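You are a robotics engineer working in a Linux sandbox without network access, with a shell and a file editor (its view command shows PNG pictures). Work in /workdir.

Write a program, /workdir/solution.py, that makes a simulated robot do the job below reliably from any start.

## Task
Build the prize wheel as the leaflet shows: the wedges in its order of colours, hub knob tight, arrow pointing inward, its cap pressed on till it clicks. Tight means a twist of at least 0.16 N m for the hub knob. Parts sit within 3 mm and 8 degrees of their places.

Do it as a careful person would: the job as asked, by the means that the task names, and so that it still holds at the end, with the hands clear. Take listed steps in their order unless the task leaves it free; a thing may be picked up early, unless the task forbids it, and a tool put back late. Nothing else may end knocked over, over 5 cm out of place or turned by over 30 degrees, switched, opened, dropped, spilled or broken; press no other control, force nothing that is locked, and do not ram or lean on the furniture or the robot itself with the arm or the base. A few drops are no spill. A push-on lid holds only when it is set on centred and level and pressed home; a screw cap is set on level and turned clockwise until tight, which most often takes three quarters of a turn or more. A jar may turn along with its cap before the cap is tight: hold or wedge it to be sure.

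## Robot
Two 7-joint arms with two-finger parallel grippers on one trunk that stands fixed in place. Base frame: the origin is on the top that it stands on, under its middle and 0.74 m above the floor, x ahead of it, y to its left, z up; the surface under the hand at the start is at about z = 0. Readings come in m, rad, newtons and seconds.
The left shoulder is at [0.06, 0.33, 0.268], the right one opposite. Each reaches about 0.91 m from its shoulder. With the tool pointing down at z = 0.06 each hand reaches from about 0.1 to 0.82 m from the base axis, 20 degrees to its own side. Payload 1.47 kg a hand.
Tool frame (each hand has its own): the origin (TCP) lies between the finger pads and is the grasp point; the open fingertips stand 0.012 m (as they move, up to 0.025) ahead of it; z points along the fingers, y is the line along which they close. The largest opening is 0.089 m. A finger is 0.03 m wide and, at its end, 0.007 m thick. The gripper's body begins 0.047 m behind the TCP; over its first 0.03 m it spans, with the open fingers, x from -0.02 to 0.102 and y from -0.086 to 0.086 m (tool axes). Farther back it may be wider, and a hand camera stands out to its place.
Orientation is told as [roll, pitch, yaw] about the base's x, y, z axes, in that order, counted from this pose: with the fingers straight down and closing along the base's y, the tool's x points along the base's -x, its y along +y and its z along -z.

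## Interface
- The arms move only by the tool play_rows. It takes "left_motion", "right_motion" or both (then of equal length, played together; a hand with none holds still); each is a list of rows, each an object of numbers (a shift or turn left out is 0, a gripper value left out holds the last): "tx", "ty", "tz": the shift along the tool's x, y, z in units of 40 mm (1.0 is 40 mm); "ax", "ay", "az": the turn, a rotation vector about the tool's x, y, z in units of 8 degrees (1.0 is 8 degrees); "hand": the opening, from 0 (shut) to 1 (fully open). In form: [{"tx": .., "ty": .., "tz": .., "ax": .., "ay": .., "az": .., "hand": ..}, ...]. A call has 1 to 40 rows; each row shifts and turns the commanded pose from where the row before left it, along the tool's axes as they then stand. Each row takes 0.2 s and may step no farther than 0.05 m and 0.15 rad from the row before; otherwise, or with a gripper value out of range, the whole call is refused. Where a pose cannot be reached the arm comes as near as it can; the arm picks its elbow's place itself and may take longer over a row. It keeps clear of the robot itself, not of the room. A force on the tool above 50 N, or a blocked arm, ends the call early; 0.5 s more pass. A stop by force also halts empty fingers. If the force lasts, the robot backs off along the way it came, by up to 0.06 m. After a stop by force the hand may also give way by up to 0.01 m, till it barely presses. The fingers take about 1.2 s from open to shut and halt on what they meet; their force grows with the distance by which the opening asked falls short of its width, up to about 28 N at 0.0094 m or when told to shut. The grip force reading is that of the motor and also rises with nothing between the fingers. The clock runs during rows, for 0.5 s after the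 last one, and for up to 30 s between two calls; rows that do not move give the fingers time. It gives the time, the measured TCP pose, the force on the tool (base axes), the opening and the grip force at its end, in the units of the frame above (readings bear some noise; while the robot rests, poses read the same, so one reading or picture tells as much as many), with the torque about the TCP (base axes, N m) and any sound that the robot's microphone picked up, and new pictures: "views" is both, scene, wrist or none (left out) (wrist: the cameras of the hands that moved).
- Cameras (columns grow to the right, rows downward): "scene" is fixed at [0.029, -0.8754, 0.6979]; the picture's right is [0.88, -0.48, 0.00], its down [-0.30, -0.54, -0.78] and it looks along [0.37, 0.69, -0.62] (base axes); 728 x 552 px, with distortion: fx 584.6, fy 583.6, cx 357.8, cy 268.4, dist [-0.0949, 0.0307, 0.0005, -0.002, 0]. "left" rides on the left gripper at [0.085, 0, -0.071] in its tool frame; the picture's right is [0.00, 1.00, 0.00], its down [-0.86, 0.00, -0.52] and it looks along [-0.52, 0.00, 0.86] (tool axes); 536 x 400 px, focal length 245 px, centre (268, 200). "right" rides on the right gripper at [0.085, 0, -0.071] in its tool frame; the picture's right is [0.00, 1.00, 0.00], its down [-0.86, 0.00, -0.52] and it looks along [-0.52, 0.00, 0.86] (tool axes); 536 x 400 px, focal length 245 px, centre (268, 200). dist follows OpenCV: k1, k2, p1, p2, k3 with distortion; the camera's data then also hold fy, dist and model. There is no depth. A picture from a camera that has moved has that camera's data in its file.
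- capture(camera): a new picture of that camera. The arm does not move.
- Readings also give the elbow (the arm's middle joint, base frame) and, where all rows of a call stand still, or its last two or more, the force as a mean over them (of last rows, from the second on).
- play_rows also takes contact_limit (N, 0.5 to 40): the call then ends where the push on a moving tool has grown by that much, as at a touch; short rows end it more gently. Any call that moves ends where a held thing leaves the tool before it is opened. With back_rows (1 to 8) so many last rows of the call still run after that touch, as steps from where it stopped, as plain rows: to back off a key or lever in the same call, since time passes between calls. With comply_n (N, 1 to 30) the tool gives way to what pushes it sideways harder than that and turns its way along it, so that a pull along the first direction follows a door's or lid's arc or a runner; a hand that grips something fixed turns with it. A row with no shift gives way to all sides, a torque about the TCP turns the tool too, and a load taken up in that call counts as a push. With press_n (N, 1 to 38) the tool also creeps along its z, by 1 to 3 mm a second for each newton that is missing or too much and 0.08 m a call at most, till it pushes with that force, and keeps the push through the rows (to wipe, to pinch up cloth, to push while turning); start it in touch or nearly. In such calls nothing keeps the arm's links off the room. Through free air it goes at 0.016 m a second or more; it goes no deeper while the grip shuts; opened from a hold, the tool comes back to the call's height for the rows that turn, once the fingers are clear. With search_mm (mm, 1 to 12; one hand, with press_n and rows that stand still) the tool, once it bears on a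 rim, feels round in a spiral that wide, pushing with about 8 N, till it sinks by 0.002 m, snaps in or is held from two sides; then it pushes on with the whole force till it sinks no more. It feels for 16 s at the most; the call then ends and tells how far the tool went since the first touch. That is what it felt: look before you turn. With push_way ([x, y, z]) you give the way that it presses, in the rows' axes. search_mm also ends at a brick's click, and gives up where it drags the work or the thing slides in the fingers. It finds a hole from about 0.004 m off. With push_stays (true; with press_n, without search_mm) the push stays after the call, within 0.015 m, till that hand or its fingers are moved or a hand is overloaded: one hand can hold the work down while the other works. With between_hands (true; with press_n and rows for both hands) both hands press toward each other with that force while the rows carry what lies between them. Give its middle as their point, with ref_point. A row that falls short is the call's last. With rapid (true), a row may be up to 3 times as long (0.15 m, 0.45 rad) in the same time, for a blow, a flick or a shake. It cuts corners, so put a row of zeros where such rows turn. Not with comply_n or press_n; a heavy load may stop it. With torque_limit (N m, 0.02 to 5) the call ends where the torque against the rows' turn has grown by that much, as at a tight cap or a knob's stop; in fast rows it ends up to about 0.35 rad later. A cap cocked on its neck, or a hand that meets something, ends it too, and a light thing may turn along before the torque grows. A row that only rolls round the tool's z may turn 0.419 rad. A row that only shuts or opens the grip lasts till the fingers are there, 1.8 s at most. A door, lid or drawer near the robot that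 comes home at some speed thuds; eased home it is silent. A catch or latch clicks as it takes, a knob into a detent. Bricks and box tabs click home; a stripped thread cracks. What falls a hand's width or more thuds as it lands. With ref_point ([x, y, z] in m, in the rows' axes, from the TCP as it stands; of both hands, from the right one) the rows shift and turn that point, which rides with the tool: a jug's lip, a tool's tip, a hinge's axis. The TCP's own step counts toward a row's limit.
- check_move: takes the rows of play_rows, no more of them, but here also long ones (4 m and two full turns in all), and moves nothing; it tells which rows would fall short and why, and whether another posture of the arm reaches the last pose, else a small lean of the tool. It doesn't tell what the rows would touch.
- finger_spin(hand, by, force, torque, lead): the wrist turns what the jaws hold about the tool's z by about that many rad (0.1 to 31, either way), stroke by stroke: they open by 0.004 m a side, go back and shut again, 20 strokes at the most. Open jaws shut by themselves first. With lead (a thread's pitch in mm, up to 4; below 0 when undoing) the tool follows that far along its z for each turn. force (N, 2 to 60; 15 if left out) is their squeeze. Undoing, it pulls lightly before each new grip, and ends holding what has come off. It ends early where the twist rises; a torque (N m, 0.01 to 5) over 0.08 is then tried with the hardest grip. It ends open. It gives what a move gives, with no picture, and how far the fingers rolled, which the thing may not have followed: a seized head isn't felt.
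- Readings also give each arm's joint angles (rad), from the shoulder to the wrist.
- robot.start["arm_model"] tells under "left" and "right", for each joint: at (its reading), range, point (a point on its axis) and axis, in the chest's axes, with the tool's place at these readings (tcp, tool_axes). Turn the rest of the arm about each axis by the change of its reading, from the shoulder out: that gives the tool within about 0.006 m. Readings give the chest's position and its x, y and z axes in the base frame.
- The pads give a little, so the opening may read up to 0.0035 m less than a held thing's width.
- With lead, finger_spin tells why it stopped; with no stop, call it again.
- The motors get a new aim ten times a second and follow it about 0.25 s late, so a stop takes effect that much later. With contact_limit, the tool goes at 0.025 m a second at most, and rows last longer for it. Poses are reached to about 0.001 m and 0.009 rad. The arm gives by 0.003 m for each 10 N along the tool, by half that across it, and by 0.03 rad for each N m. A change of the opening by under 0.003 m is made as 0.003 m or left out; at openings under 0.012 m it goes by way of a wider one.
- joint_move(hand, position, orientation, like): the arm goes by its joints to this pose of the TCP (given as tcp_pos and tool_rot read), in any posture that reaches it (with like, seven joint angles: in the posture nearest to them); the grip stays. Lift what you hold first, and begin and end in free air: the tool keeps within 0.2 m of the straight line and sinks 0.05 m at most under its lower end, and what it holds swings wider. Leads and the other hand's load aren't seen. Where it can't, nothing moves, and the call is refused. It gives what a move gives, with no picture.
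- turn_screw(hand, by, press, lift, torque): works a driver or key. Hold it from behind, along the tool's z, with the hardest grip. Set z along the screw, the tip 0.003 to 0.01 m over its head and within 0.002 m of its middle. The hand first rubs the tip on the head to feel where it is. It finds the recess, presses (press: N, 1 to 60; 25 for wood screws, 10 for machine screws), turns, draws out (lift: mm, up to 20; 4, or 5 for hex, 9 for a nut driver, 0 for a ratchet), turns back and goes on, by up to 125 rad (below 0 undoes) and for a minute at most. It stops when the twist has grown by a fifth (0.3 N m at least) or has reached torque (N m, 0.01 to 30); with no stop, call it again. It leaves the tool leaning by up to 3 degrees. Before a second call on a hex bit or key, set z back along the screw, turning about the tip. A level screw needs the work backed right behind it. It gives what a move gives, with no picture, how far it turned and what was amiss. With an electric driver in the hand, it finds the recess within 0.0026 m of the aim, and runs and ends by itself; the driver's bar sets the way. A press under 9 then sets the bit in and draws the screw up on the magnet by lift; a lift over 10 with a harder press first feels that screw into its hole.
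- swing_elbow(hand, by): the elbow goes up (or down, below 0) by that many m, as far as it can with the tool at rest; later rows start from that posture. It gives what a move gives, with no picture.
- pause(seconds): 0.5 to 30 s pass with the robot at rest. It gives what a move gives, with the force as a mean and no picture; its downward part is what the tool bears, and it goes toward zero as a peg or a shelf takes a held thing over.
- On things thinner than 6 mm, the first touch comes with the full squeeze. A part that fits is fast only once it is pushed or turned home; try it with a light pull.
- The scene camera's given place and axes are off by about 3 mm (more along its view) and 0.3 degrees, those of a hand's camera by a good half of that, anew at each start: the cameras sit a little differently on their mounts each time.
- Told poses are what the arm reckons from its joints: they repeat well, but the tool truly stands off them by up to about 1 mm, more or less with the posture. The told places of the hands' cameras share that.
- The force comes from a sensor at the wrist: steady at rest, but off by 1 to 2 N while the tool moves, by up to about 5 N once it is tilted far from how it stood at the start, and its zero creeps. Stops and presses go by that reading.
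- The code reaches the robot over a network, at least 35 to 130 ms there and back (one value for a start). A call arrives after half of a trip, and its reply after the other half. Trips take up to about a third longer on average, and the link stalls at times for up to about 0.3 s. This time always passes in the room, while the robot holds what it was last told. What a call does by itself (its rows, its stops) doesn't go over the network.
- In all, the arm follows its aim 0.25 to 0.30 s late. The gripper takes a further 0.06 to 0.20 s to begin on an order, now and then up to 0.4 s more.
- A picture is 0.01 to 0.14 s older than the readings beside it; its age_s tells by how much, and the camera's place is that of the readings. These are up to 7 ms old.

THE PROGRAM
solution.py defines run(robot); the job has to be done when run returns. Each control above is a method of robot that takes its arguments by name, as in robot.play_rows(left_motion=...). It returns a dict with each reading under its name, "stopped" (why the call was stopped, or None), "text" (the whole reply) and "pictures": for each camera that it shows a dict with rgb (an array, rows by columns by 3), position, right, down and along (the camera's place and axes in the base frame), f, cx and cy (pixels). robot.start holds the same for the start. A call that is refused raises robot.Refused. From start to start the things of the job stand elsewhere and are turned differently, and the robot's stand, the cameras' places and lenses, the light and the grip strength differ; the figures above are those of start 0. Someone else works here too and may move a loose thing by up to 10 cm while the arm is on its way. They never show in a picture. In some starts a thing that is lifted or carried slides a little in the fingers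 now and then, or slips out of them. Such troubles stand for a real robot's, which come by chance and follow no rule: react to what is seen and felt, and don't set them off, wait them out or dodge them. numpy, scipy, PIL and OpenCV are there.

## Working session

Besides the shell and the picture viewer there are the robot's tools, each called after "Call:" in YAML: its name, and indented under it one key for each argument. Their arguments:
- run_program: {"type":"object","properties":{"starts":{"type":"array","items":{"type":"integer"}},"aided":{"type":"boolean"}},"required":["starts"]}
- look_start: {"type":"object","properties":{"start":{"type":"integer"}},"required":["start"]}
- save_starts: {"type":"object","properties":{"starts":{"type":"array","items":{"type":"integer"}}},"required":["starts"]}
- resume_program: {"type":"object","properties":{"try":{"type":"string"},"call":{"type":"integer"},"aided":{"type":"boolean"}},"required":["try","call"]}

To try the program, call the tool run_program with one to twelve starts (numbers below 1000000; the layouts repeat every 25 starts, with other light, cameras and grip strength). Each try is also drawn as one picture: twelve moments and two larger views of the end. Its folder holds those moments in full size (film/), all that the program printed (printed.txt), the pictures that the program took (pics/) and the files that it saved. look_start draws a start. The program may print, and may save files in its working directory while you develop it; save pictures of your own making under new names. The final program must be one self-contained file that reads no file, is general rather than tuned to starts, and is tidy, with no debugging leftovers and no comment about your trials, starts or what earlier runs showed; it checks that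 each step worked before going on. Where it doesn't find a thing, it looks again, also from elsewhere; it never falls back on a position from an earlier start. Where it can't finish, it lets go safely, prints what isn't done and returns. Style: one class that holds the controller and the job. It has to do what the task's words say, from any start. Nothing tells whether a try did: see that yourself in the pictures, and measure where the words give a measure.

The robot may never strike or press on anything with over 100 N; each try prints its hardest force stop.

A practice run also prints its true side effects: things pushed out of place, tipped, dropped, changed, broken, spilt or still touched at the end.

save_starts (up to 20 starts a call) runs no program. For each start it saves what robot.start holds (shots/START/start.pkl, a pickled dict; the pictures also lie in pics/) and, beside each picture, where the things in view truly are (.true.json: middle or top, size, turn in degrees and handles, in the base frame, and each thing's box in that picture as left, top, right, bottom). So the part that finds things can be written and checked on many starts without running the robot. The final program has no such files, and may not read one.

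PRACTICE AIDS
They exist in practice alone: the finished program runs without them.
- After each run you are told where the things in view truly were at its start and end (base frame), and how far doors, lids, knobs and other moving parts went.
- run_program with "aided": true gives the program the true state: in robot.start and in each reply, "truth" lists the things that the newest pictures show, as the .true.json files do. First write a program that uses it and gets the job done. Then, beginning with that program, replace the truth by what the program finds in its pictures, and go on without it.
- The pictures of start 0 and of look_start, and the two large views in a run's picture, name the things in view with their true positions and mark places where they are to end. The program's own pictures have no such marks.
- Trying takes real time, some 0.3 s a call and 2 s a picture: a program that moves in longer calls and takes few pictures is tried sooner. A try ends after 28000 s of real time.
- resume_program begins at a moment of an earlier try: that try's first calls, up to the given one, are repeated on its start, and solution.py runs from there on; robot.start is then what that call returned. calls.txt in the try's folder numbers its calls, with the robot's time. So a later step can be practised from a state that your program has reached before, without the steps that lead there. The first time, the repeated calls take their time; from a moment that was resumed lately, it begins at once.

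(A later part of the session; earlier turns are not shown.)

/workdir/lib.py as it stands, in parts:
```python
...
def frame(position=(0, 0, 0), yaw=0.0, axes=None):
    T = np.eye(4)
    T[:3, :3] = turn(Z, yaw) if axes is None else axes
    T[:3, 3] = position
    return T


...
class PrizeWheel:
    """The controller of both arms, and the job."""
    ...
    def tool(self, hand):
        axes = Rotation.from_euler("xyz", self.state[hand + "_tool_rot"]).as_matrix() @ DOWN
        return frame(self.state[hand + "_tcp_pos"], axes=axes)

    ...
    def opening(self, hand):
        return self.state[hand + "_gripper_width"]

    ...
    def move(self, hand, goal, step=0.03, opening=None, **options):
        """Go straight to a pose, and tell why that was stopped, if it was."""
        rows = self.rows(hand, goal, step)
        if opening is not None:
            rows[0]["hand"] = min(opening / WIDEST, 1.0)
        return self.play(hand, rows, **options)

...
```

```bash
cd /workdir && cat src/ctl.py src/survey.py
```

```text
class PrizeWheel:
    """The controller of both arms, and the job."""

    def __init__(self, robot):
        self.robot, self.state = robot, robot.start
        self.arms = {hand: arm_geometry(robot.start["arm_model"][hand], robot.start["chest position"])
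                     for hand in HANDS}
        self.cast = {hand: table_tint(robot.start["pictures"][hand]["rgb"]) - TABLE_TINT for hand in HANDS}
        self.lens = dict.fromkeys(HANDS, LENS)
        self.finger_views = {hand: [] for hand in HANDS}
        self.load = dict.fromkeys(HANDS, ())
        self.leaflet = None
        self.parts = []

    # Readings and pictures

    def tool(self, hand):
        axes = Rotation.from_euler("xyz", self.state[hand + "_tool_rot"]).as_matrix() @ DOWN
        return frame(self.state[hand + "_tcp_pos"], axes=axes)

    def joints(self, hand):
        return np.array(self.state[hand + "_joint angles"])

    def opening(self, hand):
        return self.state[hand + "_gripper_width"]

    def view(self, hand):
        """The newest picture of a hand's camera, prepared for finding colours and edges."""
        picture = self.state["pictures"][hand]
        axes = Rotation.from_matrix(np.c_[picture["right"], picture["down"], picture["along"]]).as_matrix()
        tool = frame(self.state[hand + "_tcp_pos"], axes=axes @ LENS[:3, :3].T)
        view = prepare(picture, self.cast[hand])
        if self.opening(hand) > WIDEST - 0.0005 and len(self.finger_views[hand]) < 4:
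            self.finger_views[hand].append({**view, "pose": LENS, "hidden": view["hidden"].copy()})
            fingers, support = refine(FINGERS, np.eye(4), self.finger_views[hand], [0.002] * 6, (8, 6, 4, 3, 2, 2))
            if support > 0.5:
                self.lens[hand] = inv(fingers) @ LENS
        view.update(tool=tool, pose=tool @ self.lens[hand])
        hide_fingers(view, self.opening(hand))
        return view

    def look(self, hand):
        self.play(hand, [{}], views="wrist")
        return self.view(hand)

    # What the arms have to keep clear of

    def fixtures(self, hand):
        """The wall, the leaflet, the neighbours' things, the camera mast and the other arm's column."""
        column = self.arms[other(hand)]["shoulder"]
        solids = [bounds(corners) for corners in (
            pillar((0, 0), 0.08, 0, 0.11), pillar((-0.08, 0), 0.08, 0, 1.0),
            pillar(column, 0.06, 0, 0.2), pillar(column, 0.085, 0.2, 0.33))]
        solids += [bounds(corners, self.leaflet) for corners in SURROUNDINGS]
        return solids + [bounds(LEAFLET[0][1], self.leaflet, np.array([-0.262, 0, 0.15]) / 0.302)]

    def solids(self, but=None):
        return [bounds(corners, part["pose"]) for part in self.parts if part is not but
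                for _, corners in SHAPES[part["kind"]][0] if len(corners)]

    def own_gap(self, hand, links, tool_balls):
        """The room between the hand or wrist and the same arm's column and upper arm."""
        column = bounds(pillar(self.arms[hand]["shoulder"], 0.05, 0, 0.32))
        far_end = np.concatenate([links[:, 6:], tool_balls], 1)
        return np.minimum(gap_to_solids(far_end, [column]), gap_to_balls(far_end, links[:, :2]) + 0.015)

    def body(self, hand, postures):
        """Balls that enclose the whole arm and what it holds, in each of these postures."""
        tools, links = forward(self.arms[hand], postures)
        return np.concatenate([links, carried(tools, hand_balls(self.opening(hand), self.load[hand]))], 1)

    def postures(self, hand, poses, opening, but=None, near=None, count=72):
        """For each tool pose the arm's best posture, and its strain: endless where there is none."""
        arm, fixtures = self.arms[hand], self.fixtures(hand)
        balls = carried(poses, hand_balls(opening))
        bulky = balls[0, :, 3] > 0.01
        solids = fixtures + self.solids(but)
        crowded = (strain(gap_to_solids(balls[:, bulky], solids + [TABLE]), 0.03)
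                   + strain(gap_to_solids(balls[:, ~bulky], solids), 0.01))
        usable = np.flatnonzero(np.isfinite(crowded))
        costs, best = np.full(len(poses), np.inf), np.zeros((len(poses), 7))
        index, q = inverse(arm, poses[usable], count)
        if len(q):
            index, links = usable[index], forward(arm, q)[1]
            outward = np.cross(Z, links[:, 6, :3] - arm["shoulder"])
            swing = np.sum((links[:, 2, :3] - arm["shoulder"]) * outward, 1) / norm(outward, axis=1)
            cost = (crowded[index] + strain(joint_margin(arm, q), 0.45).sum(1) + strain(3.0 - q[:, 3], 0.5)
                    + strain(gap_to_solids(links[:, 2:], fixtures + [TABLE]) - 0.01, 0.08)
                    + strain(self.own_gap(hand, links, balls[index][:, bulky]), 0.04)
                    + 20 * swing ** 2 + 0.15 * (q[:, 2] ** 2 + q[:, 4] ** 2))
            if near is not None:
                cost += 2 * np.abs(q - near).sum(1)
            order = np.argsort(-cost)
            costs[index[order]], best[index[order]] = cost[order], q[order]
        return best, costs

    # Moves

    def play(self, hand, rows, **options):
        self.state = self.robot.play_rows(**{hand + "_motion": rows}, **options)
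        return self.state["stopped"]

    def rows(self, hand, goal, step=0.03):
        """Rows along the straight way to a pose."""
        change = inv(self.tool(hand)) @ goal
        spin = Rotation.from_matrix(change[:3, :3]).as_rotvec()
        count = int(min(40, max(1, np.ceil(norm(change[:3, 3]) / step), np.ceil(norm(spin) / 0.12))))
        shifts = change[:3, 3] @ Rotation.from_rotvec(np.outer(np.arange(count), spin / count)).as_matrix()
        return [dict(zip(("tx", "ty", "tz", "ax", "ay", "az"),
                         map(float, np.r_[shift / 0.04, np.degrees(spin) / 8] / count))) for shift in shifts]

    def move(self, hand, goal, step=0.03, opening=None, **options):
        """Go straight to a pose, and tell why that was stopped, if it was."""
        rows = self.rows(hand, goal, step)
        if opening is not None:
            rows[0]["hand"] = min(opening / WIDEST, 1.0)
        return self.play(hand, rows, **options)

    def rise(self, hand, height, **options):
        return self.move(hand, frame([0, 0, height]) @ self.tool(hand), **options)

    def grip(self, hand, opening):
        self.play(hand, [{"hand": min(opening / WIDEST, 1.0)}])

    def route(self, hand, goal, blockers=None):
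        """Postures by way of which the arm gets to a goal without touching anything."""
        arm, start = self.arms[hand], self.joints(hand)
        fixtures, solids = self.fixtures(hand), self.solids() + [TABLE]
        stops, checked = [start, goal], {}

        def clear(a, b):
            q = between(stops[a], stops[b])
            balls, tcp = self.body(hand, q), forward(arm, q)[0][:, :3, 3]
            gaps = [(gap_to_solids(balls[:, 2:], fixtures), 0.025), (gap_to_solids(balls[:, 6:], solids), 0.015),
                    (self.own_gap(hand, balls[:, :8], balls[:, 8:]), 0.01)]
            if blockers is not None:
                gaps.append((gap_to_balls(balls, blockers), 0.02))
            ends = [k for k, stop in ((0, a), (-1, b)) if stop < 2]
            straight = np.linspace(tcp[0], tcp[-1], 20)
            return (all(gap.min() > min([wanted, *(gap[ends] - 0.003)]) for gap, wanted in gaps)
                    and norm(tcp[:, None] - straight, axis=2).min(1).max() < 0.15
                    and tcp[:, 2].min() > tcp[[0, -1], 2].min() - 0.035)

        if clear(0, 1):
            return [goal]
        for q in np.linspace(start, goal, 5):
            T = forward(arm, q)[0][0]
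            outward = (T[:3, 3] - arm["shoulder"]) * [1, 1, 0]
            inward = outward * (0.33 / norm(outward) - 1)
            poses = np.array([frame(pull * inward + lift * Z) @ T for pull in (0, 1) for lift in (0, 0.05, 0.13, 0.28)])
            found, costs = self.postures(hand, poses, self.opening(hand), near=q, count=48)
            stops += list(found[np.isfinite(costs)])
        effort = 0.8 + np.abs(np.array(stops)[:, None] - stops).max(2) + 0.2 * norm(np.array(stops)[:, None] - stops, axis=2)
        queue, reached = [(0.0, [0])], set()
        while queue:
            spent, way = heapq.heappop(queue)
            if way[-1] in reached or (len(way) > 1 and not clear(*way[-2:])):
                continue
            if way[-1] == 1:
                return [stops[k] for k in way[1:]]
            reached.add(way[-1])
            for k in set(range(len(stops))) - reached:
                ahead = effort[k, 1] * (k != 1) - effort[way[-1], 1] * (len(way) > 1)
                heapq.heappush(queue, (spent + effort[way[-1], k] + ahead, way + [k]))
        return None

    def follow(self, hand, route):
        for q in route:
            T = forward(self.arms[hand], q)[0][0]
            angles = Rotation.from_matrix(T[:3, :3] @ DOWN).as_euler("xyz")
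            try:
                self.state = self.robot.joint_move(hand=hand, position=T[:3, 3].tolist(),
                                                   orientation=angles.tolist(), like=q.tolist())
            except self.robot.Refused:
                return False
            if self.state["stopped"]:
                return False
        return True

    def give_way(self, hand, swept):
        """Take an idle arm out of the room that the other one needs."""
        if gap_to_balls(self.body(hand, self.joints(hand)), swept)[0] > 0.06:
            return True
        shoulder = self.arms[hand]["shoulder"]
        poses = np.array([frame([*shoulder[:2], 0.33], np.sign(shoulder[1]) * bearing)
                          @ frame([radius, 0, 0], np.pi) @ frame(axes=DOWN)
                          for bearing in np.arange(-0.3, 2.0, 0.3) for radius in (0.3, 0.45, 0.58)])
        q, costs = self.postures(hand, poses, self.opening(hand))
        costs += strain(gap_to_balls(self.body(hand, q), swept) - 0.02, 0.25) + 0.2 * np.abs(q - self.joints(hand)).max(1)
        blockers = self.body(other(hand), self.joints(other(hand)))[0]
        for k in ranked(costs)[:6]:
            route = self.route(hand, q[k], blockers)
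            if route and self.follow(hand, route):
                return True
        return False

    def travel(self, hand, goal, then=None):
        """Go through free air to a posture, with room to go on to another one; tell whether that worked."""
        route = self.route(hand, goal)
        if route is None:
            return False
        stops = [self.joints(hand), *route, goal if then is None else then]
        swept = self.body(hand, np.vstack([between(a, b, 0.25) for a, b in zip(stops, stops[1:])])).reshape(-1, 4)
        return self.give_way(other(hand), swept[swept[:, 3] != 0.004]) and self.follow(hand, route)

    # Finding things

    def find_room(self):
        """Find the base, and the leaflet behind it, which also tells where the wall is."""
        views = [self.view(hand) for hand in HANDS]
        for spin in (0.7, -1.4, 0.7, None):
            fit, base = max([cover("base", blob, view, 0) for view in views for blob in blobs(colour_mask(view, "blue"))]
                            + [(0, None)], key=lambda item: item[0])
            if fit > 0.75:
                self.leaflet, sure = find_leaflet(views, base[:3, 3])
                if sure > 0.35:
                    return views
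            for hand in HANDS if spin else ():
                self.move(hand, self.tool(hand) @ frame(yaw=spin * np.sign(self.joints(hand)[6] * self.arms[hand]["sign"][6]) * -1))
                views.append(self.look(hand))
        raise RuntimeError("the base and its leaflet are not to be seen")

    def screens(self, hand, view):
        """The parts of a picture that are taken up by the robot and the leaflet."""
        mask = np.zeros_like(view["hidden"])
        things = [pillar(self.arms[side]["shoulder"], radius, 0, top)
                  for side in HANDS for radius, top in ((0.068, 0.015), (0.05, 0.3))]
        things += [pillar((0, 0), 0.05, 0, 0.1), pillar((0, 0), 0.08, 0.08, 0.1), apply(self.leaflet, LEAFLET[0][1])]
        things += [ball[:3] + ball[3] * np.vstack([np.eye(3), -np.eye(3), box([-0.58] * 3, [0.58] * 3)])
                   for ball in self.body(other(hand), self.joints(other(hand)))[0]]
        for corners in things:
            ahead = apply(inv(view["pose"]), corners)[:, 2] > 0.02
            if ahead.any():
                paint(mask, view, corners[ahead])
        return mask

    def survey(self, cells, height, view):
        """Yield views from above, each showing as many of these places as can be, till all have been seen."""
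        (x0, y0), (x1, y1) = WORK_AREA
        poses = np.array([self.leaflet @ frame([x, y, height], yaw) @ frame(axes=DOWN)
                          for x in np.arange(x0, x1, 0.13) for y in np.arange(y0 + 0.05, y1, 0.13)
                          for yaw in np.arange(8) * np.pi / 4])
        stations = []
        for hand in HANDS:
            reach = norm(poses[:, :2, 3] - self.arms[hand]["shoulder"][:2], axis=1)
            within = poses[(reach > 0.25) & (reach < 0.66)]
            for T, q, cost in zip(within, *self.postures(hand, within, WIDEST, count=36)):
                if cost < 2:
                    stations.append((hand, q, cost, in_sight({**view, "pose": T @ LENS}, cells, 1.55 * (height + 0.07))))
        need = np.ones(len(cells))
        while stations:
            gains = [shown @ need / (6 + cost + np.abs(q - self.joints(hand)).max()) for hand, q, cost, shown in stations]
            hand, q, _, shown = stations.pop(int(np.argmax(gains)))
            if shown @ need < 0.9:
                return
            if self.travel(hand, q):
                seen = self.look(hand)
                seen["hidden"] |= self.screens(hand, seen)
                need[shown] *= 0.5
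                need[in_sight(seen, cells, 1.6 * (height + 0.07))] = 0
                yield seen

    def work_cells(self):
        """Places on the table where a part may lie."""
        (x0, y0), (x1, y1) = WORK_AREA
        grid = np.mgrid[x0 + 0.04:x1:0.05, y0 + 0.03:y1:0.05, 0:1].reshape(3, -1).T
        cells = apply(self.leaflet, grid[(grid[:, 0] < -0.02) | (np.abs(grid[:, 1]) > 0.23)])
        feet = np.array([[0, 0]] + [self.arms[hand]["shoulder"][:2] for hand in HANDS])
        return cells[(norm(cells[:, None, :2] - feet, axis=2).min(1) > 0.09) & (cells[:, 0] > 0.02)]
```

```bash
cd /workdir && cat src/job.py dev_job.py build.sh sh.py fake.py
```

```text
    def on_table(self, point):
        local = apply(inv(self.leaflet), point)[:2]
        return (local > WORK_AREA[0]).all() and (local < WORK_AREA[1]).all()

    def loose(self, kind):
        """The loose parts of a kind, the surest first."""
        return sorted((part for part in self.parts if part["kind"] == kind and not part["built"]),
                      key=lambda part: -part["score"])

    def built(self, kind):
        return next((part for part in self.parts if part["kind"] == kind and part["built"]), None)

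    def note(self, view, kinds=tuple(GRIPS)):
        """Bring the list of loose parts up to date with a view."""
        for part in list(self.parts):
            model = SHAPES[part["kind"]][0]
            if not part["built"] and shown_share(model, part["pose"], view) == 1:
                shape = silhouette(model, part["pose"], view) > 0
                if np.mean((view["off table"][shape] > OFF_TABLE) | (view["light"][shape] < -0.8)) < 0.15:
                    self.parts.remove(part)
        for kind, T, score in sightings(view, kinds, self.on_table):
            new = {"kind": kind, "pose": T, "score": score, "built": False}
            rivals = [part for part in self.parts if inside(new, part) or inside(part, new)]
            if score > 0.45 and all(not part["built"] and score > part["score"] for part in rivals):
                self.parts = [part for part in self.parts if not any(part is rival for rival in rivals)] + [new]

    def find_base(self, views):
        """The base's pose, with the socket in the right corner, if these views show that clearly."""
        found = [(score, T) for view in views for _, T, score in sightings(view, ["base"], self.on_table)]
        if not found:
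            return None
        model, T = SHAPES["base"][0], max(found, key=lambda item: item[0])[1]
        T = refine(model[:1], T, views, [0.005, 0.005, 0.0005, 1e-4, 1e-4, 0.03])[0]
        corners = [T @ frame(yaw=k * np.pi / 2) for k in range(4)]
        votes = np.zeros((4, len(views)))
        for k, j in np.ndindex(votes.shape):
            if in_sight(views[j], apply(corners[k], SOCKET[None, :3, 3]), 0.6)[0]:
                votes[k, j] = refine(model[1:2], corners[k], [views[j]], [0.002, 0.002] + [1e-4] * 4, (3, 2))[1]
        print("socket votes", votes.round(2).tolist())  #D
        second, first = np.sort(votes.max(1))[-2:]
        return corners[int(votes.max(1).argmax())] if first > max(0.55, second + 0.15) else None

    def take_stock(self):
        """Look the table over till the leaflet is read and every part is found."""
        views = self.find_room()
        for hand, view in zip(HANDS, views):
            view["hidden"] |= self.screens(hand, view)
            self.note(view, tuple(SHAPES))
        further = self.survey(self.work_cells(), 0.3, views[0])
        while not all(sum(part["score"] > 0.62 for part in self.loose(kind)) >= 1 + (kind in WEDGES) for kind in SHAPES):
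            view = next(further, None)
            if view is None:
                break
            views.append(view)
            self.note(view, tuple(SHAPES))
        self.colours, clear = read_colours(views, self.leaflet)
        base = self.find_base(views)
        print("stock", len(views), self.colours, clear, [(p["kind"], p["pose"][:2, 3].round(3).tolist(), round(float(p["score"]), 2)) for p in self.parts])  #D
        self.parts = [part for part in self.parts if part["kind"] != "base"]
        self.parts.append({"kind": "base", "pose": base, "built": True})

    # Where each part belongs

    def seats(self, kind):
        """The poses in which the next part of a kind would sit right, and from how high it has to slide in."""
        base = self.built("base")["pose"]
        if kind in WEDGES:
            pocket = sum(part["kind"] in WEDGES and part["built"] for part in self.parts)
            seat = self.built("disc")["pose"] @ frame(yaw=-pocket * np.pi / 4) @ frame([PEG_RADIUS, 0, POCKET_FLOOR])
            return seat[None], 0.012 - POCKET_FLOOR
        post = self.built("post")["pose"] if self.built("post") else None
        anchor, level, mouth, ways = {
            "bearing": (base, BASE_TOP, STUD_TOP, 16), "disc": (base, 0.03, STUD_TOP, 8),
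            "ring": (base, 0.042, STUD_TOP, 16), "spacer": (base, 0.06, STUD_TOP, 16),
            "knob": (base, 0.07, STUD_TOP, 16), "post": (base @ SOCKET, BASE_TOP, SOCKET_TOP, 4),
            "arrow": (post, 0.052, 0.073, 1), "cap": (post, 0.062, 0.073, 4)}[kind]
        return np.array([anchor @ frame([0, 0, level], 2 * np.pi * k / ways) for k in range(ways)]), mouth - level

    def grasps(self, kind, lean):
        """Poses of the tool, in a part's frame, that grip it with this lean about the closing line."""
        width, height, period = GRIPS[kind]
        offset = 0.007 * np.clip(lean / 0.2, -1, 1)
        grasp = (frame([0, 0, height + (0.015 - abs(offset)) * np.sin(abs(lean))], axes=DOWN @ turn(Y, -lean))
                 @ frame([-offset, 0, -fingertip(width)]))
        return np.array([frame(yaw=yaw) @ grasp for yaw in np.arange(0, 6.28, period or np.pi / 8)])

    def plans(self, part, seats):
        """Ways to take a part to one of these seats, the easiest first: (hand, grasp, posture, seat, posture)."""
        kind, found = part["kind"], []
        width = GRIPS[kind][0]
        for leans in ((0,), (-0.2, 0.2, -0.4, 0.35), (-0.6, -0.75)):
            for hand in HANDS:
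                for lean in leans:
                    grasps = self.grasps(kind, lean)
                    picks, costs = self.postures(hand, part["pose"] @ grasps, width + 0.02, but=part)
                    usable = ranked(costs)
                    if not len(usable):
                        continue
                    goals = seats[None] @ grasps[usable, None]
                    distinct, back = np.unique(goals.reshape(-1, 16).round(6) + 0.0, axis=0, return_inverse=True)
                    places, more = self.postures(hand, distinct.reshape(-1, 4, 4), width + 0.008, but=part)
                    back = back.reshape(len(usable), -1)
                    for k, options in zip(usable, back):
                        total = (costs[k] + more[options] + 8 * lean ** 2 + 2 * abs(lean)
                                 + 0.15 * np.abs(places[options] - picks[k]).max(1)
                                 + 0.1 * np.abs(self.joints(hand) - picks[k]).max())
                        best = int(total.argmin())
                        if np.isfinite(total[best]):
                            found.append((total[best], hand, grasps[k], picks[k], best, places[options[best]]))
            found.sort(key=lambda plan: plan[0])
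            if found and found[0][0] < 2.5:
                break
        return found

    def above(self, hand, T, q, height, opening):
        """The posture next to this one with the tool raised from pose T, if there is one."""
        found, costs = self.postures(hand, (frame([0, 0, height]) @ T)[None], opening, near=q, count=180)
        return found[0] if np.isfinite(costs[0]) else None

    # Handling one part

    def settle(self, hand, goal, within=0.0003):
        """Step to a pose till the readings agree with it."""
        for _ in range(4):
            error = inv(self.tool(hand)) @ goal
            if norm((goal - self.tool(hand))[:2, 3]) < within and Rotation.from_matrix(error[:3, :3]).magnitude() < 0.006:
                break
            self.move(hand, goal)
        print("   settle", _, ((self.tool(hand) - goal)[:3, 3] * 1e3).round(2))  #D

    def pick(self, part, hand, grasp, posture):
        """Take a part up; gives its pose in the tool's frame, or None."""
        kind = part["kind"]
        model, _, period = SHAPES[kind]
        width, height, _ = GRIPS[kind]
        top = corners_of(model)[:, 2].max()
        lift = max(CARRY_HEIGHT - height - part["pose"][2, 3], top - height + 0.03)
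        high = self.above(hand, part["pose"] @ grasp, posture, lift, self.opening(hand))
        if high is None or not self.travel(hand, high, posture):
            return None
        first = self.look(hand)
        seen = [(score, T) for _, T, score in sightings(first, [kind], lambda point: norm(point - part["pose"][:3, 3]) < 0.12)
                if norm(T[:3, 3] - part["pose"][:3, 3]) < 0.02]
        print("   seen", [(round(s, 2), ((T - part["pose"])[:3, 3] * 1e3).round(1)) for s, T in seen])  #D
        if not seen:
            return None
        T = max(seen, key=lambda item: item[0])[1]
        T = T @ frame(yaw=yaw_of(part["pose"]) - yaw_of(T) + (wrap(yaw_of(T) - yaw_of(part["pose"]), period) if period else 0))
        opening = min(width + 0.024, WIDEST)
        self.move(hand, frame([0, 0, top - height + 0.008]) @ T @ grasp, step=0.02, opening=opening)
        if self.move(hand, T @ grasp, step=0.005, contact_limit=5):
            print("   stopped", self.state["stopped"])  #D
            self.rise(hand, lift)
            return None
        second = self.look(hand)
        T, support = refine(model, T, [first, second], [0.003, 0.003, 0.001, 1e-4, 1e-4, 0.05 if period else 1e-4], (6, 4, 3, 2))
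        print("   at grasp", round(support, 2), vec(T), vec(inv(T @ grasp) @ self.tool(hand)))  #D
        self.settle(hand, T @ grasp, 0.0008)
        self.grip(hand, 0)
        print("   width", self.opening(hand), self.state[hand + "_grasp_force"], self.state[hand + "_force"])  #D
        held = inv(self.tool(hand)) @ T
        self.parts = [other for other in self.parts if other is not part]
        self.load[hand] = apply(held, corners_of(model)[::4])
        self.rise(hand, CARRY_HEIGHT - T[2, 3], step=0.02)
        return held

    def in_hand(self, kind, held, view):
        """Where the part really sits in the fingers."""
        model, _, period = SHAPES[kind]
        T, support = refine(model, view["tool"] @ held, [view], [0.002, 0.002, 0.0003, 0.002, 0.002, 0.03 if period else 1e-4], (6, 4, 3, 2))
        free, more = refine(model, view["tool"] @ held, [view], [0.003, 0.003, 0.003, 0.05, 0.05, 0.05 if period else 1e-4], (6, 4, 3, 2, 2))
        print("   in hand", round(support, 2), vec(inv(view["tool"] @ held) @ T), round(more, 2), vec(inv(view["tool"] @ held) @ free))  #D
        show(view, model, T, kind)  #D
        return inv(view["tool"]) @ (free if kind in WEDGES + ("disc",) else T)

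    def sight_work(self, view, hidden=None):
        """Bring the poses of all that is built up to date with a view."""
        base, disc = self.built("base"), self.built("disc")
        work = sorted((part for part in self.parts if part["built"]), key=lambda part: part["pose"][2, 3])
        turning = [part for part in work if part["kind"] in WEDGES + ("disc",)]
        for parts, anchor, spread in ((work, base, [0.003, 0.003, 0.001, 0.002, 0.002, 0.01]),
                                      (turning, disc, [0.0005, 0.0005, 0.0005, 0.002, 0.002, 0.05])):
            if not parts:
                continue
            model = [solid for part in work for solid in placed(SHAPES[part["kind"]][0], inv(anchor["pose"]) @ part["pose"])]
            owners = [part for part in work for _ in SHAPES[part["kind"]][0]]
            model = [(edges if any(owner is part for part in parts) else edges[:0], corners) for owner, (edges, corners) in zip(owners, model)]
            model = model[:2] + model[4:] + model[2:4] if not self.built("knob") else model
            T = anchor["pose"]
            if anchor is disc:
                T = search(model, T, [view], 0.0001, np.linspace(-0.39, 0.39, 53), hidden)
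            T, support = refine(model, T, [view], spread, (5, 3, 2, 2), hidden)
            change = T @ inv(anchor["pose"])
            print("   work", anchor["kind"], round(support, 2), vec(inv(anchor["pose"]) @ T))  #D
            show(view, model, T, anchor["kind"], hidden)  #D
            for part in parts:
                part["pose"] = change @ part["pose"]

    def place(self, kind, hand, held, way, posture):
        """Carry a part to its seat and lower it in."""
        seats, depth = self.seats(kind)
        model = SHAPES[kind][0]
        lift = max(CARRY_HEIGHT - seats[way][2, 3], depth + 0.02)
        high = self.above(hand, seats[way] @ inv(held), posture, lift, self.opening(hand))
        if high is None or not self.travel(hand, high, posture):
            return False
        for hover in (depth + 0.003, depth + 0.0015):
            view = self.look(hand)
            held = self.in_hand(kind, held, view)
            if kind != "disc":
                self.sight_work(view, silhouette(model, view["tool"] @ held, view))
            seat = self.seats(kind)[0][way]
            self.move(hand, frame([0, 0, hover]) @ seat @ inv(held), step=0.015)
        self.settle(hand, frame([0, 0, hover]) @ seat @ inv(held))
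        short = lambda: (self.tool(hand) @ held)[2, 3] - seat[2, 3]
        for attempt in range(3):
            stopped = self.rise(hand, -short() - 0.004, step=0.003, contact_limit=4)
            print("   lower", round(short() * 1e3, 1), vec(inv(seat) @ self.tool(hand) @ held), self.state[hand + "_force"], self.state[hand + "_torque"], (stopped or "")[:60], sounds(self.state))  #D
            if short() < 0.002 or kind in WEDGES or (kind in ("knob", "cap") and short() < depth - 0.0015):
                break
            self.play(hand, [{}] * 3, press_n=6, search_mm=4, push_way=(-Z @ self.tool(hand)[:3, :3]).tolist())
            print("   search", round(short() * 1e3, 1), vec(inv(seat) @ self.tool(hand) @ held), self.state[hand + "_force"], words(self.state))  #D
        if kind == "knob":
            for _ in range(3):
                self.state = self.robot.finger_spin(hand=hand, by=25, force=25, torque=0.22, lead=1.25)
                print("   spin", round(short() * 1e3, 1), self.opening(hand), words(self.state))  #D
        if kind == "cap":
            self.play(hand, [{}] * 8, press_n=25)
            print("   press", round(short() * 1e3, 1), self.state[hand + "_force"], words(self.state))  #D
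        self.grip(hand, GRIPS[kind][0] + 0.012)
        self.load[hand] = ()
        self.rise(hand, max(0.04, CARRY_HEIGHT + 0.01 - seat[2, 3] - GRIPS[kind][1]), step=0.015, opening=GRIPS[kind][0] + 0.012)
        self.grip(hand, WIDEST)
        if kind == "disc":
            seat = self.built("base")["pose"] @ frame([0, 0, 0.03], 0.75 * np.pi)
        if kind == "post":
            seat = self.seats(kind)[0][0]
        view = self.look(hand)
        self.sight_work(view, silhouette(model, seat, view))
        T, support = refine(model, seat, [view], [0.003, 0.003, 0.003, 0.05, 0.05, 0.05], (5, 3, 2, 2))
        print("   result", round(support, 2), vec(inv(seat) @ T))  #D
        show(view, model, T, "result")  #D
        self.parts.append({"kind": kind, "pose": seat, "built": True})
        return True

    def fit(self, kind):
        part = self.loose(kind)[0]
        for cost, hand, grasp, pick, way, place in self.plans(part, self.seats(kind)[0])[:4]:
            print(f"t={self.state['t']}", kind, hand, round(cost, 2), pick.round(2), place.round(2), "lean", round(np.arcsin(grasp[2, 0]), 2))  #D
            held = self.pick(part, hand, grasp, pick)
            if held is not None:
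                return self.place(kind, hand, held, way, place)

    def build(self):
        self.take_stock()
        for kind in ["bearing", "disc", *self.colours, "ring", "spacer", "knob", "post", "arrow", "cap"]:
            if not self.fit(kind):
                return


import pickle,time,traceback
SHOWN=[];LOG=[]
def vec(T): return (np.r_[T[:3,3],Rotation.from_matrix(T[:3,:3]).as_rotvec()]*1e3).round(1)
def words(r): return [l for l in r['text'].split('\n') if not l.startswith(('t:','left_','right_','chest'))]
def sounds(r): return [l for l in r['text'].split('\n') if 'sound' in l or 'click' in l]
def show(v,model,T,text,hidden=None,px=300):
    e=visible_edges(model,T,v,hidden)
    if len(e)==0: return
    uv,n=edge_normals(v,T,e);c=(uv.min(0)+uv.max(0))/2;size=int(np.ptp(uv,axis=0).max()*1.15+40);sc=px/size
    M=np.array([[sc,0,px/2-c[0]*sc],[0,sc,px/2-c[1]*sc]])
    im=cv2.warpAffine((255*(v['rgb'][:,:,::-1]/255.)**.75).astype(np.uint8),M,(px,px),flags=cv2.INTER_CUBIC)
    o,s=trace(v,uv,n,2)
    for p,oo,ss in zip(uv,o,s):
        q=M@[*p,1];cv2.circle(im,(int(q[0]*16),int(q[1]*16)),10,(0,255,0) if abs(oo)<.9 and ss>FAINT_EDGE else (0,0,255),-1,cv2.LINE_AA,4)
    text=f'{len(SHOWN)} c{len(LOG)-1} {text}';cv2.putText(im,text,(2,14),0,.5,(0,0,0),3);cv2.putText(im,text,(2,14),0,.5,(255,255,255),1)
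    SHOWN.append(cv2.imencode('.jpg',im,[1,92])[1])
def spy(robot):
    class R:
        start=robot.start;Refused=robot.Refused
        def __getattr__(s,name):
            def call(**k):
                try: r=getattr(robot,name)(**k)
                except robot.Refused as e:
                    LOG.append((name,k,None));print('REFUSED',name,k.get('hand'),np.round(k.get('position',[0]),3),np.round(k.get('like',[0]),2),e);raise
                LOG.append((name,k,r))
                if r.get('stopped') and 'contact_limit' not in k: print('STOPPED',len(LOG)-1,name,r['stopped'][:200])
                return r
            return call
    return R()
def run(robot):
    import sys,io
    np.set_printoptions(precision=3,suppress=True,linewidth=200)
    LOG.append(('start',{},robot.start));w=PrizeWheel(spy(robot));t0=time.time();out=sys.stdout;sys.stdout=open('out.txt','w')
    try: w.build()
    except Exception: traceback.print_exc(file=sys.stdout);traceback.print_exc(file=out)
    finally:
        sys.stdout.close();sys.stdout=out
        print('wall',round(time.time()-t0),'cpu',round(time.process_time()),'built',sum(p['built'] for p in w.parts),open('out.txt').read()[-300:] if sum(p['built'] for p in w.parts)<17 else '')
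        pickle.dump(LOG,open('log.pkl','wb'));pickle.dump(SHOWN,open('shown.pkl','wb'))
#!/bin/bash
cd /workdir
cat src/head.py src/geo.py <(echo; echo) src/kin.py src/parts.py src/see.py src/leaf.py src/ctl.py src/survey.py $(ls src/job.py 2>/dev/null) > lib.py
cat lib.py "$@" > solution.py
python3 -c "import ast;ast.parse(open('solution.py').read())"
import sys,pickle,cv2,numpy as np,glob
run=glob.glob('/workdir/runs/'+sys.argv[1]+'*')[0];S=pickle.load(open(run+'/shown.pkl','rb'));cols=int(sys.argv[2]);idx=[]
for a in sys.argv[3:]:
    idx+=list(range(len(S)))[slice(*[int(x) if x else None for x in a.split(':')])] if ':' in a else [int(a)]
ims=[cv2.imdecode(S[i],1) for i in idx]
while len(ims)%cols: ims.append(ims[0]*0)
cv2.imwrite('/workdir/tmp/a.png',np.vstack([np.hstack(ims[j:j+cols]) for j in range(0,len(ims),cols)]));print(len(S))
from lib import *
import pickle,time
np.set_printoptions(precision=3,suppress=True,linewidth=200)
def start(i): return pickle.load(open(f'/workdir/shots/{i}/start.pkl','rb'))
class Fake:
    Refused=KeyError
    def __init__(s,i): s.start=start(i);s.s=dict(s.start);s.t=0;s.n=0
    def joint_move(s,hand,position,orientation,like):
        s.t+=.8+1.15*np.abs(np.array(like)-s.s[hand+'_joint angles']).max();s.n+=1
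        s.s=dict(s.s);s.s[hand+'_tcp_pos']=position;s.s[hand+'_tool_rot']=orientation;s.s[hand+'_joint angles']=like
        A=Rotation.from_euler('xyz',orientation).as_matrix()@DOWN@LENS[:3,:3]
        s.s['pictures']={**s.s['pictures'],hand:{**s.s['pictures'][hand],'right':A[:,0],'down':A[:,1],'along':A[:,2]}}
        return s.s
    def play_rows(s,**k): return s.s
if __name__=='__main__':
  for i in (0,1,6,14,19):
    r=Fake(i);w=PrizeWheel(r);t0=time.time();V=w.find_room();print(read_colours(V,w.leaflet))
    P=[(v['tool'][:2,3],round(np.degrees(yaw_of(v['tool'])))) for v in w.survey(w.work_cells(),.3,V[0])]
    print(i,len(P),r.n,round(r.t),round(time.time()-t0,1),*P)
```

View /workdir/start0/pics/000_scene.png

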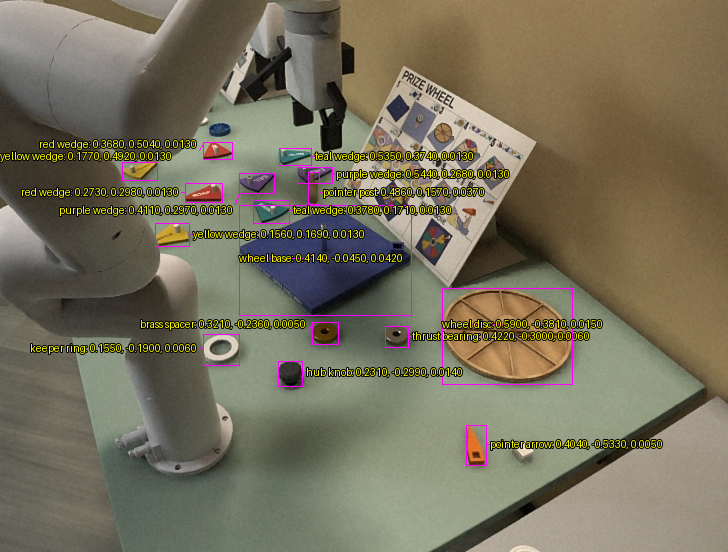

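```bash
cd /workdir && ls runs runs/008* && head -60 runs/008*/out.txt | cut -c1-260 && head -40 runs/008*/calls.txt | cut -c1-200
```

```text
runs:
003_start19
004_start19
005_start19
006_start0
006_start1
006_start14
006_start21
007_start3
008_start3

runs/008_start3:
calls.txt
film
film.png
log.pkl
out.txt
pics
printed.txt
shown.pkl
solution.py
socket votes [[0.2, 0.13, 0.25, 0.0, 0.0, 0.0], [0.22, 0.0, 0.12, 0.0, 0.0, 0.14], [0.16, 0.0, 0.16, 0.0, 0.0, 0.15], [0.76, 0.86, 0.85, 0.0, 0.0, 0.0]]
stock 6 ['red', 'purple', 'yellow', 'teal', 'red', 'purple', 'yellow', 'teal'] 1.0 [('base', [0.381, 0.086], 0.96), ('red', [0.403, 0.409], 0.91), ('purple', [0.649, 0.377], 0.84), ('yellow', [0.274, 0.449], 0.86), ('disc', [0.445, -0.2], 0.87), ('knob', [0.61
t=17.3 bearing right 5.2 [-0.58 -0.05  0.16  2.75 -0.19  0.77 -0.26] [0.88 0.68 0.02 1.57 0.02 1.23 0.09] lean -0.35
   seen [(np.float64(0.74), array([0.5, 0.5, 0. ]))]
   at grasp 0.73 [ 276.2 -452.7   -0.1   -0.     0.     0. ] [ 0.6 -0.  -0.5 -0.5  0.  -1.5]
   settle 0 [0.77 0.03 0.28]
   width 0.0376 28.0 [0.1, 0.4, 0.3]
   in hand 0.72 [-0.1  0.3 -0.  -0.   0.1 -0. ] 0.82 [-2.5  0.1 -1.2 -1.5 15.7 -0. ]
   work base 0.9 [ 0.5 -1.7 -0.1 -3.2  1.6  3.6]
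   in hand 0.78 [-0.4  0.1 -0.1 -0.  -0.2  0. ] 0.78 [-2.3 -0.3 -1.1  1.3  9.6 -0. ]
   work base 0.94 [ 0.1 -0.2 -0.2 -1.   0.1 -0.4]
   settle 3 [0.25 0.15 0.16]
   lower 51.6 [ 0.5  0.2 51.6 -2.3 -0.9 -2.4] [1.4, 1.3, -2.7] [0.01, -0.03, 0.02] stopped in row 7 (right hand): the force on the tool changed []
   search 48.6 [  0.9  -0.3  48.6 -18.3 -13.8   1.4] [1.9, 0.8, 3.5] ["right joints allow a turn about the tool's z of: [3.142, -3.665]", 'the right tool went since the first touch: [0.0, -0.0002, -0.0025]']
   lower 48.6 [  0.8  -0.3  48.6 -19.3 -11.8   1.7] [1.9, 1.8, -0.2] [0.04, -0.01, 0.01] stopped in row 3 (right hand): the force on the tool changed []
   search 47.6 [  1.4   0.1  47.6 -19.4 -14.7 -22.3] [1.7, 3.6, 7.8] ["right joints allow a turn about the tool's z of: [3.142, -3.665]", 'the right tool went since the first touch: [0.0, 0.0005, -0.0012]']
   lower 47.6 [  1.4   0.1  47.6 -19.4 -14.7 -22.3] [0.4, -0.1, 0.4] [0.0, 0.03, -0.03] stopped in row 2 (right hand): the force on the tool changed []
STOPPED 30 play_rows stopped in row 3 (right hand): it sank and bears again, or is held from two sides; the commanded pose is now the measured one
   search 47.3 [  1.1  -0.3  47.3  -1.6 -33.9 -20.6] [0.8, 0.3, 0.7] ["right joints allow a turn about the tool's z of: [3.142, -3.665]", 'the right tool went since the first touch: [0.0001, -0.0011, -0.0003]', 'stopped in row 3 (right hand): it sank and bears
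   work base 0.88 [-0.2 -0.  -0.2 -0.  -0.9 -0.8]
   result 0.2 [ 1.5 -1.8 -1.2  6.2 -1.4 -0.1]
t=91.7 disc right 1.18 [ 0.23  0.16  0.1   2.48 -0.03  0.5   0.17] [ 0.96  0.4  -0.04  2.01  0.03  0.73  0.09] lean 0.0
   seen [(np.float64(0.83), array([-1.5,  0.1, -0.8]))]
   at grasp 0.77 [ 443.3 -199.6   -0.6    0.     0.   175.5] [-0.3 -0.1 -0.2 -0.   2.  -1.1]
   settle 0 [-0.34  0.02  0.22]
   width 0.034 28.3 [-0.2, -0.4, 0.3]
   in hand 0.75 [-0.   0.2  0.2  1.4  1.3 -0.2] 0.77 [ 0.   0.2  0.2  2.2  2.9 -0.4]
   in hand 0.76 [-0.  -0.  -0.  -0.1  0.1  0.1] 0.81 [ 0.   0.   0.   0.1  0.  -0.1]
   settle 2 [ 0.12 -0.19  0.37]
   lower 48.1 [ 0.3  0.3 48.1  3.7  0.5  4. ] [-0.3, 0.1, -1.9] [0.0, -0.05, 0.01] stopped in row 5 (right hand): the force on the tool changed []
   search 46.3 [  1.2  -2.9  46.3   8.7  -4.6 -16.9] [-0.8, 7.3, 1.6] ["right joints allow a turn about the tool's z of: [3.491, -3.316]", 'the right tool went since the first touch: [0.0024, -0.0024, -0.0016]']
   lower 46.3 [  0.7  -2.7  46.3   8.7  -4.6 -16.9] [-0.3, 0.5, -1.3] [0.05, 0.0, 0.0] stopped in row 2 (right hand): the force on the tool changed []
   search 44.8 [  3.8  -1.6  44.8  10.7  -4.7 -18.9] [-3.8, 1.1, 4.5] ["right joints allow a turn about the tool's z of: [3.491, -3.84]", 'the right tool went since the first touch: [0.0006, 0.0026, -0.0014]']
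   lower 44.8 [  3.2  -1.7  44.8  10.8  -2.7 -18.9] [-0.2, 0.0, -1.0] [-0.03, -0.05, 0.01] stopped in row 2 (right hand): the force on the tool changed []
   search 43.9 [  3.9   1.2  43.9  10.9   4.1 -43. ] [-5.7, -7.8, 7.0] ["right joints allow a turn about the tool's z of: [3.491, -3.84]", 'the right tool went since the first touch: [-0.0015, 0.0019, -0.001]']
   work base 0.59 [ 0.   0.3 -0.2 -0.1  0.1 -1.1]
   result 0.2 [  0.3   1.1   4.9 -10.  -71.4   3.2]
t=169.3 red left 1.88 [-0.54  0.16  0.08  2.51 -0.03  0.48 -1.48] [ 0.62  0.12 -0.17  2.42  0.04  0.61  0.44] lean 0.0
   seen [(np.float64(0.89), array([-0.3, -0.1, -0. ]))]
   at grasp 0.86 [ 418.7  507.3   -0.    -0.     0.  -257.3] [-0.  -0.6 -0.1 -2.  -0.   0.9]
   settle 0 [0.5  0.32 0.08]
   width 0.012 27.8 [0.2, 0.5, -0.3]
   in hand 0.81 [ 0.6  0.4  0.   0.1  0.1 -0.6] 0.88 [-1.   1.  -2.4 19.9 49.8 -1.3]
   work base 0.43 [ 1.3  0.6  0.7 -0.1 -0.2 -2. ]
   work disc 0.16 [-0.3  0.2  0.1  0.1  0.1 32.8]
   in hand 0.58 [  0.7  -1.1  -0.    0.    0.  -24.9] 0.64 [ -0.8  -0.4   0.6  12.5   2.5 -26.8]
   work base 0.35 [-0.7  1.6 -1.1  0.  -0.5  0.2]
   work disc 0.13 [ -0.   -0.3  -0.1   0.1   0.1 210.4]
   settle 3 [1.44 0.74 2.94]
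   lower 10.9 [ 1.2 -1.2 11.  -8.2 -4.1  0.4] [0.1, 0.1, -0.1] [-0.02, -0.01, 0.0] stopped in row 2 (left hand): the force on the tool changed  []
   work base 0.28 [ 0.7 -1.7  0.8  0.8 -0.7  0.1]
   work disc 0.19 [ 0.3  0.  -0.1  0.1  0.1 56.4]
   result 0.15 [  0.8   2.8   0.7  -8.8   6.6 -19. ]
t=198.1 purple right 3.24 [1.25 0.49 0.1  2.04 0.55 0.49 1.66] [ 0.93  0.94 -0.11  1.06  0.01  1.49 -0.26] lean -0.35
   seen [(np.float64(0.33), array([ 7.7, 15.5, -0. ])), (np.float64(0.82), array([ 0.9, -0.5, -0.1]))]
   at grasp 0.78 [  148.1   222.2     0.1     0.     -0.  -1575.9] [-0.3 -0.8 -0.4  5.8 -2.   4.8]
   settle 1 [-0.22 -0.09 -0.51]
   width 0.012 28.1 [0.0, 0.2, 0.1]
   in hand 0.59 [ -0.2  -0.4   0.   -0.2  -0.  -27.1] 0.77 [ -0.7  -0.9   0.2 -43.2  23.8 -31.7]
   work base 0.19 [-0.8  1.5  1.8  0.1  0.1 -2.4]
1 3.3 s joint_move
2 4.1 s play_rows
3 7.4 s joint_move
4 8.2 s play_rows
5 11.3 s joint_move
6 12.1 s play_rows
7 16.5 s joint_move
8 17.3 s play_rows
9 21.5 s joint_move
10 22.3 s play_rows
11 23.9 s play_rows
12 25.2 s play_rows
13 26.0 s play_rows
14 27.5 s play_rows
15 29.1 s play_rows
16 32.2 s joint_move
17 33.8 s play_rows
18 34.8 s play_rows
19 35.6 s play_rows
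20 36.5 s play_rows
21 37.3 s play_rows
22 38.1 s play_rows
23 38.9 s play_rows
24 39.7 s play_rows
25 41.8 s play_rows
26 59.0 s play_rows
27 60.0 s play_rows
28 77.2 s play_rows
29 78.3 s play_rows
30 86.5 s play_rows
31 87.7 s play_rows
32 89.5 s play_rows
33 90.9 s play_rows
34 91.7 s play_rows
35 93.8 s joint_move
36 94.5 s play_rows
37 95.9 s play_rows
38 97.5 s play_rows
39 98.3 s play_rows
40 99.7 s play_rows
```

```bash
cd /workdir && cat > dev_x1.py <<'EOF'

import pickle
def vec(T): return (np.r_[T[:3,3],Rotation.from_matrix(T[:3,:3]).as_rotvec()]*1e3).round(1)
def words(r): return [l for l in r['text'].split('\n') if not l.startswith(('t:','left_','right_','chest','right joints','left joints'))]
def run(robot):
    np.set_printoptions(precision=3,suppress=True,linewidth=200)
    w=PrizeWheel.__new__(PrizeWheel);w.robot=robot;w.state=robot.start;h='right'
    print(list(robot.start))
    T0=w.tool(h)
    for d in [8,11,12,13,14,15,16,17,18,19,20,22,24,26,28,31,35,40,50,60,66]:
        st=w.move(h,frame([0,0,-d/1e3])@T0,step=0.003,contact_limit=25,views='wrist' if d in (11,16,20,28,66) else 'none')
        print(d,((w.tool(h)-T0)[:3,3]*1e3).round(1),vec(inv(T0)@w.tool(h))[3:],w.state[h+'_force'],w.state[h+'_torque'],w.opening(h),words(w.state))
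        if st or abs(w.state[h+'_force'][2])>25: break
EOF
./build.sh dev_x1.py
```

```text
(no output)
```

Call:
resume_program:
  try: "008_start3"
  call: 24

```text
start 3: the program ran to its end; ended at 60 s after 21 calls; force stops 0; side effects: pw bearing is still touched; picture: runs/009_start3/film.png
truly, at the start (base frame, m): wheel base middle [0.381, 0.086, 0.042], turned -89.0 degrees; thrust bearing middle [0.276, -0.453, 0.006], turned -124.0 degrees; wheel disc middle [0.444, -0.2, 0.015], turned -80.0 degrees; teal wedge middle [0.287, 0.276, 0.013], turned 17.0 degrees; yellow wedge middle [0.272, 0.475, 0.013], turned -88.0 degrees; purple wedge middle [0.621, 0.379, 0.013], turned -6.0 degrees; red wedge middle [0.412, 0.383, 0.013], turned 111.0 degrees; teal wedge middle [0.556, 0.533, 0.013], turned 96.0 degrees; yellow wedge middle [0.173, 0.092, 0.013], turned -115.0 degrees; purple wedge middle [0.149, 0.249, 0.013], turned -90.0 degrees; red wedge middle [0.393, 0.514, 0.013], turned -15.0 degrees; keeper ring middle [0.142, -0.133, 0.006], turned 84.0 degrees; brass spacer middle [0.264, -0.221, 0.005], turned -56.0 degrees; pointer post middle [0.428, 0.263, 0.037], turned -74.0 degrees; pointer arrow middle [0.457, -0.404, 0.005], turned -57.0 degrees; hub knob middle [0.61, -0.381, 0.014], turned -161.0 degrees
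truly, at the end (base frame, m): wheel base middle [0.381, 0.086, 0.042], turned -89.0 degrees; thrust bearing middle [0.381, 0.086, 0.037], turned -87.0 degrees; wheel disc middle [0.444, -0.2, 0.015], turned -80.0 degrees; teal wedge middle [0.287, 0.276, 0.013], turned 17.0 degrees; yellow wedge middle [0.272, 0.475, 0.013], turned -88.0 degrees; purple wedge middle [0.621, 0.379, 0.013], turned -6.0 degrees; red wedge middle [0.412, 0.383, 0.013], turned 111.0 degrees; teal wedge middle [0.556, 0.533, 0.013], turned 96.0 degrees; yellow wedge middle [0.173, 0.092, 0.013], turned -115.0 degrees; purple wedge middle [0.149, 0.249, 0.013], turned -90.0 degrees; red wedge middle [0.393, 0.514, 0.013], turned -15.0 degrees; keeper ring middle [0.142, -0.133, 0.006], turned 84.0 degrees; brass spacer middle [0.264, -0.221, 0.005], turned -56.0 degrees; pointer post middle [0.428, 0.263, 0.037], turned -74.0 degrees; pointer arrow middle [0.457, -0.404, 0.005], turned -57.0 degrees; hub knob middle [0.61, -0.381, 0.014], turned -161.0 degrees
['stopped', 'text', 't', 'left_tcp_pos', 'left_tool_rot', 'left_force', 'left_torque', 'left_gripper_width', 'left_grasp_force', 'left_joint angles', 'left_elbow', 'right_tcp_pos', 'right_tool_rot', 'right_force', 'right_torque', 'right_gripper_width', 'right_grasp_force', 'right_joint angles', 'right_elbow', "right joints allow a turn about the tool's z of", 'chest position', 'chest axes', 'pictures', 'arm_model']
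8 [-0.8  0.  -7.7] [-0. -1.  0.] [-0.2, 0.0, -0.7] [0.0, -0.02, 0.01] 0.0376 []
11 [  0.3   0.2 -11.3] [-0.  0. -0.] [0.2, 0.0, -0.3] [0.01, 0.01, 0.0] 0.0376 []
12 [  0.3   0.2 -11.2] [-0.  0. -0.] [0.1, 0.0, -0.3] [0.02, -0.01, 0.0] 0.0376 []
13 [  0.4  -1.  -13.2] [-0.  0. -0.] [-0.1, 0.3, -0.6] [-0.04, -0.02, 0.01] 0.0376 []
14 [  0.    0.2 -13.9] [-1.  0. -0.] [1.3, -1.0, 1.3] [0.02, -0.04, 0.0] 0.0376 []
15 [  0.    0.2 -13.9] [-1.  2. -0.] [2.5, -0.8, 2.0] [0.0, -0.07, 0.0] 0.0376 []
16 [ -0.1   0.4 -14.1] [-1.  2. -0.] [1.4, -1.8, 5.4] [-0.05, -0.05, 0.01] 0.0376 []
17 [ -0.2   0.5 -16.3] [ 0.7 -0.  -0.9] [-0.9, -2.2, 8.8] [-0.07, 0.0, 0.0] 0.0376 []
18 [ -0.2   0.5 -16.3] [ 0.7 -0.  -0.9] [-1.8, -3.7, 12.1] [-0.08, 0.04, -0.01] 0.0376 []
19 [  0.2   0.1 -17.2] [ 1.7  2.  -0.9] [-1.6, -3.2, 14.3] [-0.07, 0.1, 0.0] 0.0376 []
20 [  0.4   0.2 -18.3] [ 0.7  4.  -0.9] [-1.3, -3.4, 16.6] [-0.1, 0.08, 0.04] 0.0376 []
22 [  0.9   0.8 -21.7] [-0.7 -2.  -4.7] [-0.5, -2.7, 17.6] [-0.1, 0.05, 0.08] 0.0376 []
24 [  0.7   0.8 -22.7] [-4.6  2.   3.8] [1.2, -1.5, 17.8] [-0.07, 0.01, 0.08] 0.0376 []
26 [  0.4   0.7 -26.4] [-3.6  5.   3.8] [1.7, 0.4, 16.1] [-0.05, 0.04, 0.09] 0.0376 []
28 [  0.6   0.6 -27.4] [ 5.  -0.  -2.8] [3.1, 0.5, 16.7] [-0.01, -0.02, 0.07] 0.0372 []
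31 [ -0.5  -0.1 -31.2] [ 6.3  2.  -4.7] [3.0, 1.6, 17.4] [-0.01, 0.03, 0.06] 0.0367 []
35 [ -0.7   0.  -31.5] [-5.9  2.   5.6] [-0.1, -0.9, 23.1] [-0.02, 0.05, 0.0] 0.0367 []
40 [  0.2   0.4 -39.7] [ 1. -2.  0.] [-0.4, -1.5, 24.5] [-0.05, 0.04, 0.01] 0.0367 []
50 [  0.2   0.3 -50.3] [-0.3 -2.   1.9] [0.8, -0.9, 24.4] [-0.04, 0.01, 0.02] 0.0367 []
60 [  0.1   0.2 -59.6] [ 1.3  4.  -1.9] [0.8, 0.2, 23.8] [-0.05, 0.03, 0.02] 0.0367 []
66 [ -0.1   0.3 -65.6] [ 1.3  4.  -1.9] [0.6, -0.1, 23.9] [-0.03, 0.02, 0.01] 0.0367 []
```

```bash
cd /workdir && ls runs/009_start3/pics | head -20 && python3 -c "
import cv2,glob,numpy as np
f=sorted(glob.glob('runs/009_start3/pics/*right.png'))
ims=[cv2.resize(cv2.imread(x)[150:340,178:358],None,fx=2.2,fy=2.2,interpolation=cv2.INTER_CUBIC) for x in f[-5:]]
cv2.imwrite('tmp/a.png',(255*(np.hstack(ims)/255.)**.7).astype(np.uint8))"
```

```text
033_right.json
033_right.png
039_right.json
039_right.png
043_right.json
043_right.png
048_right.json
048_right.png
055_right.json
055_right.png
```

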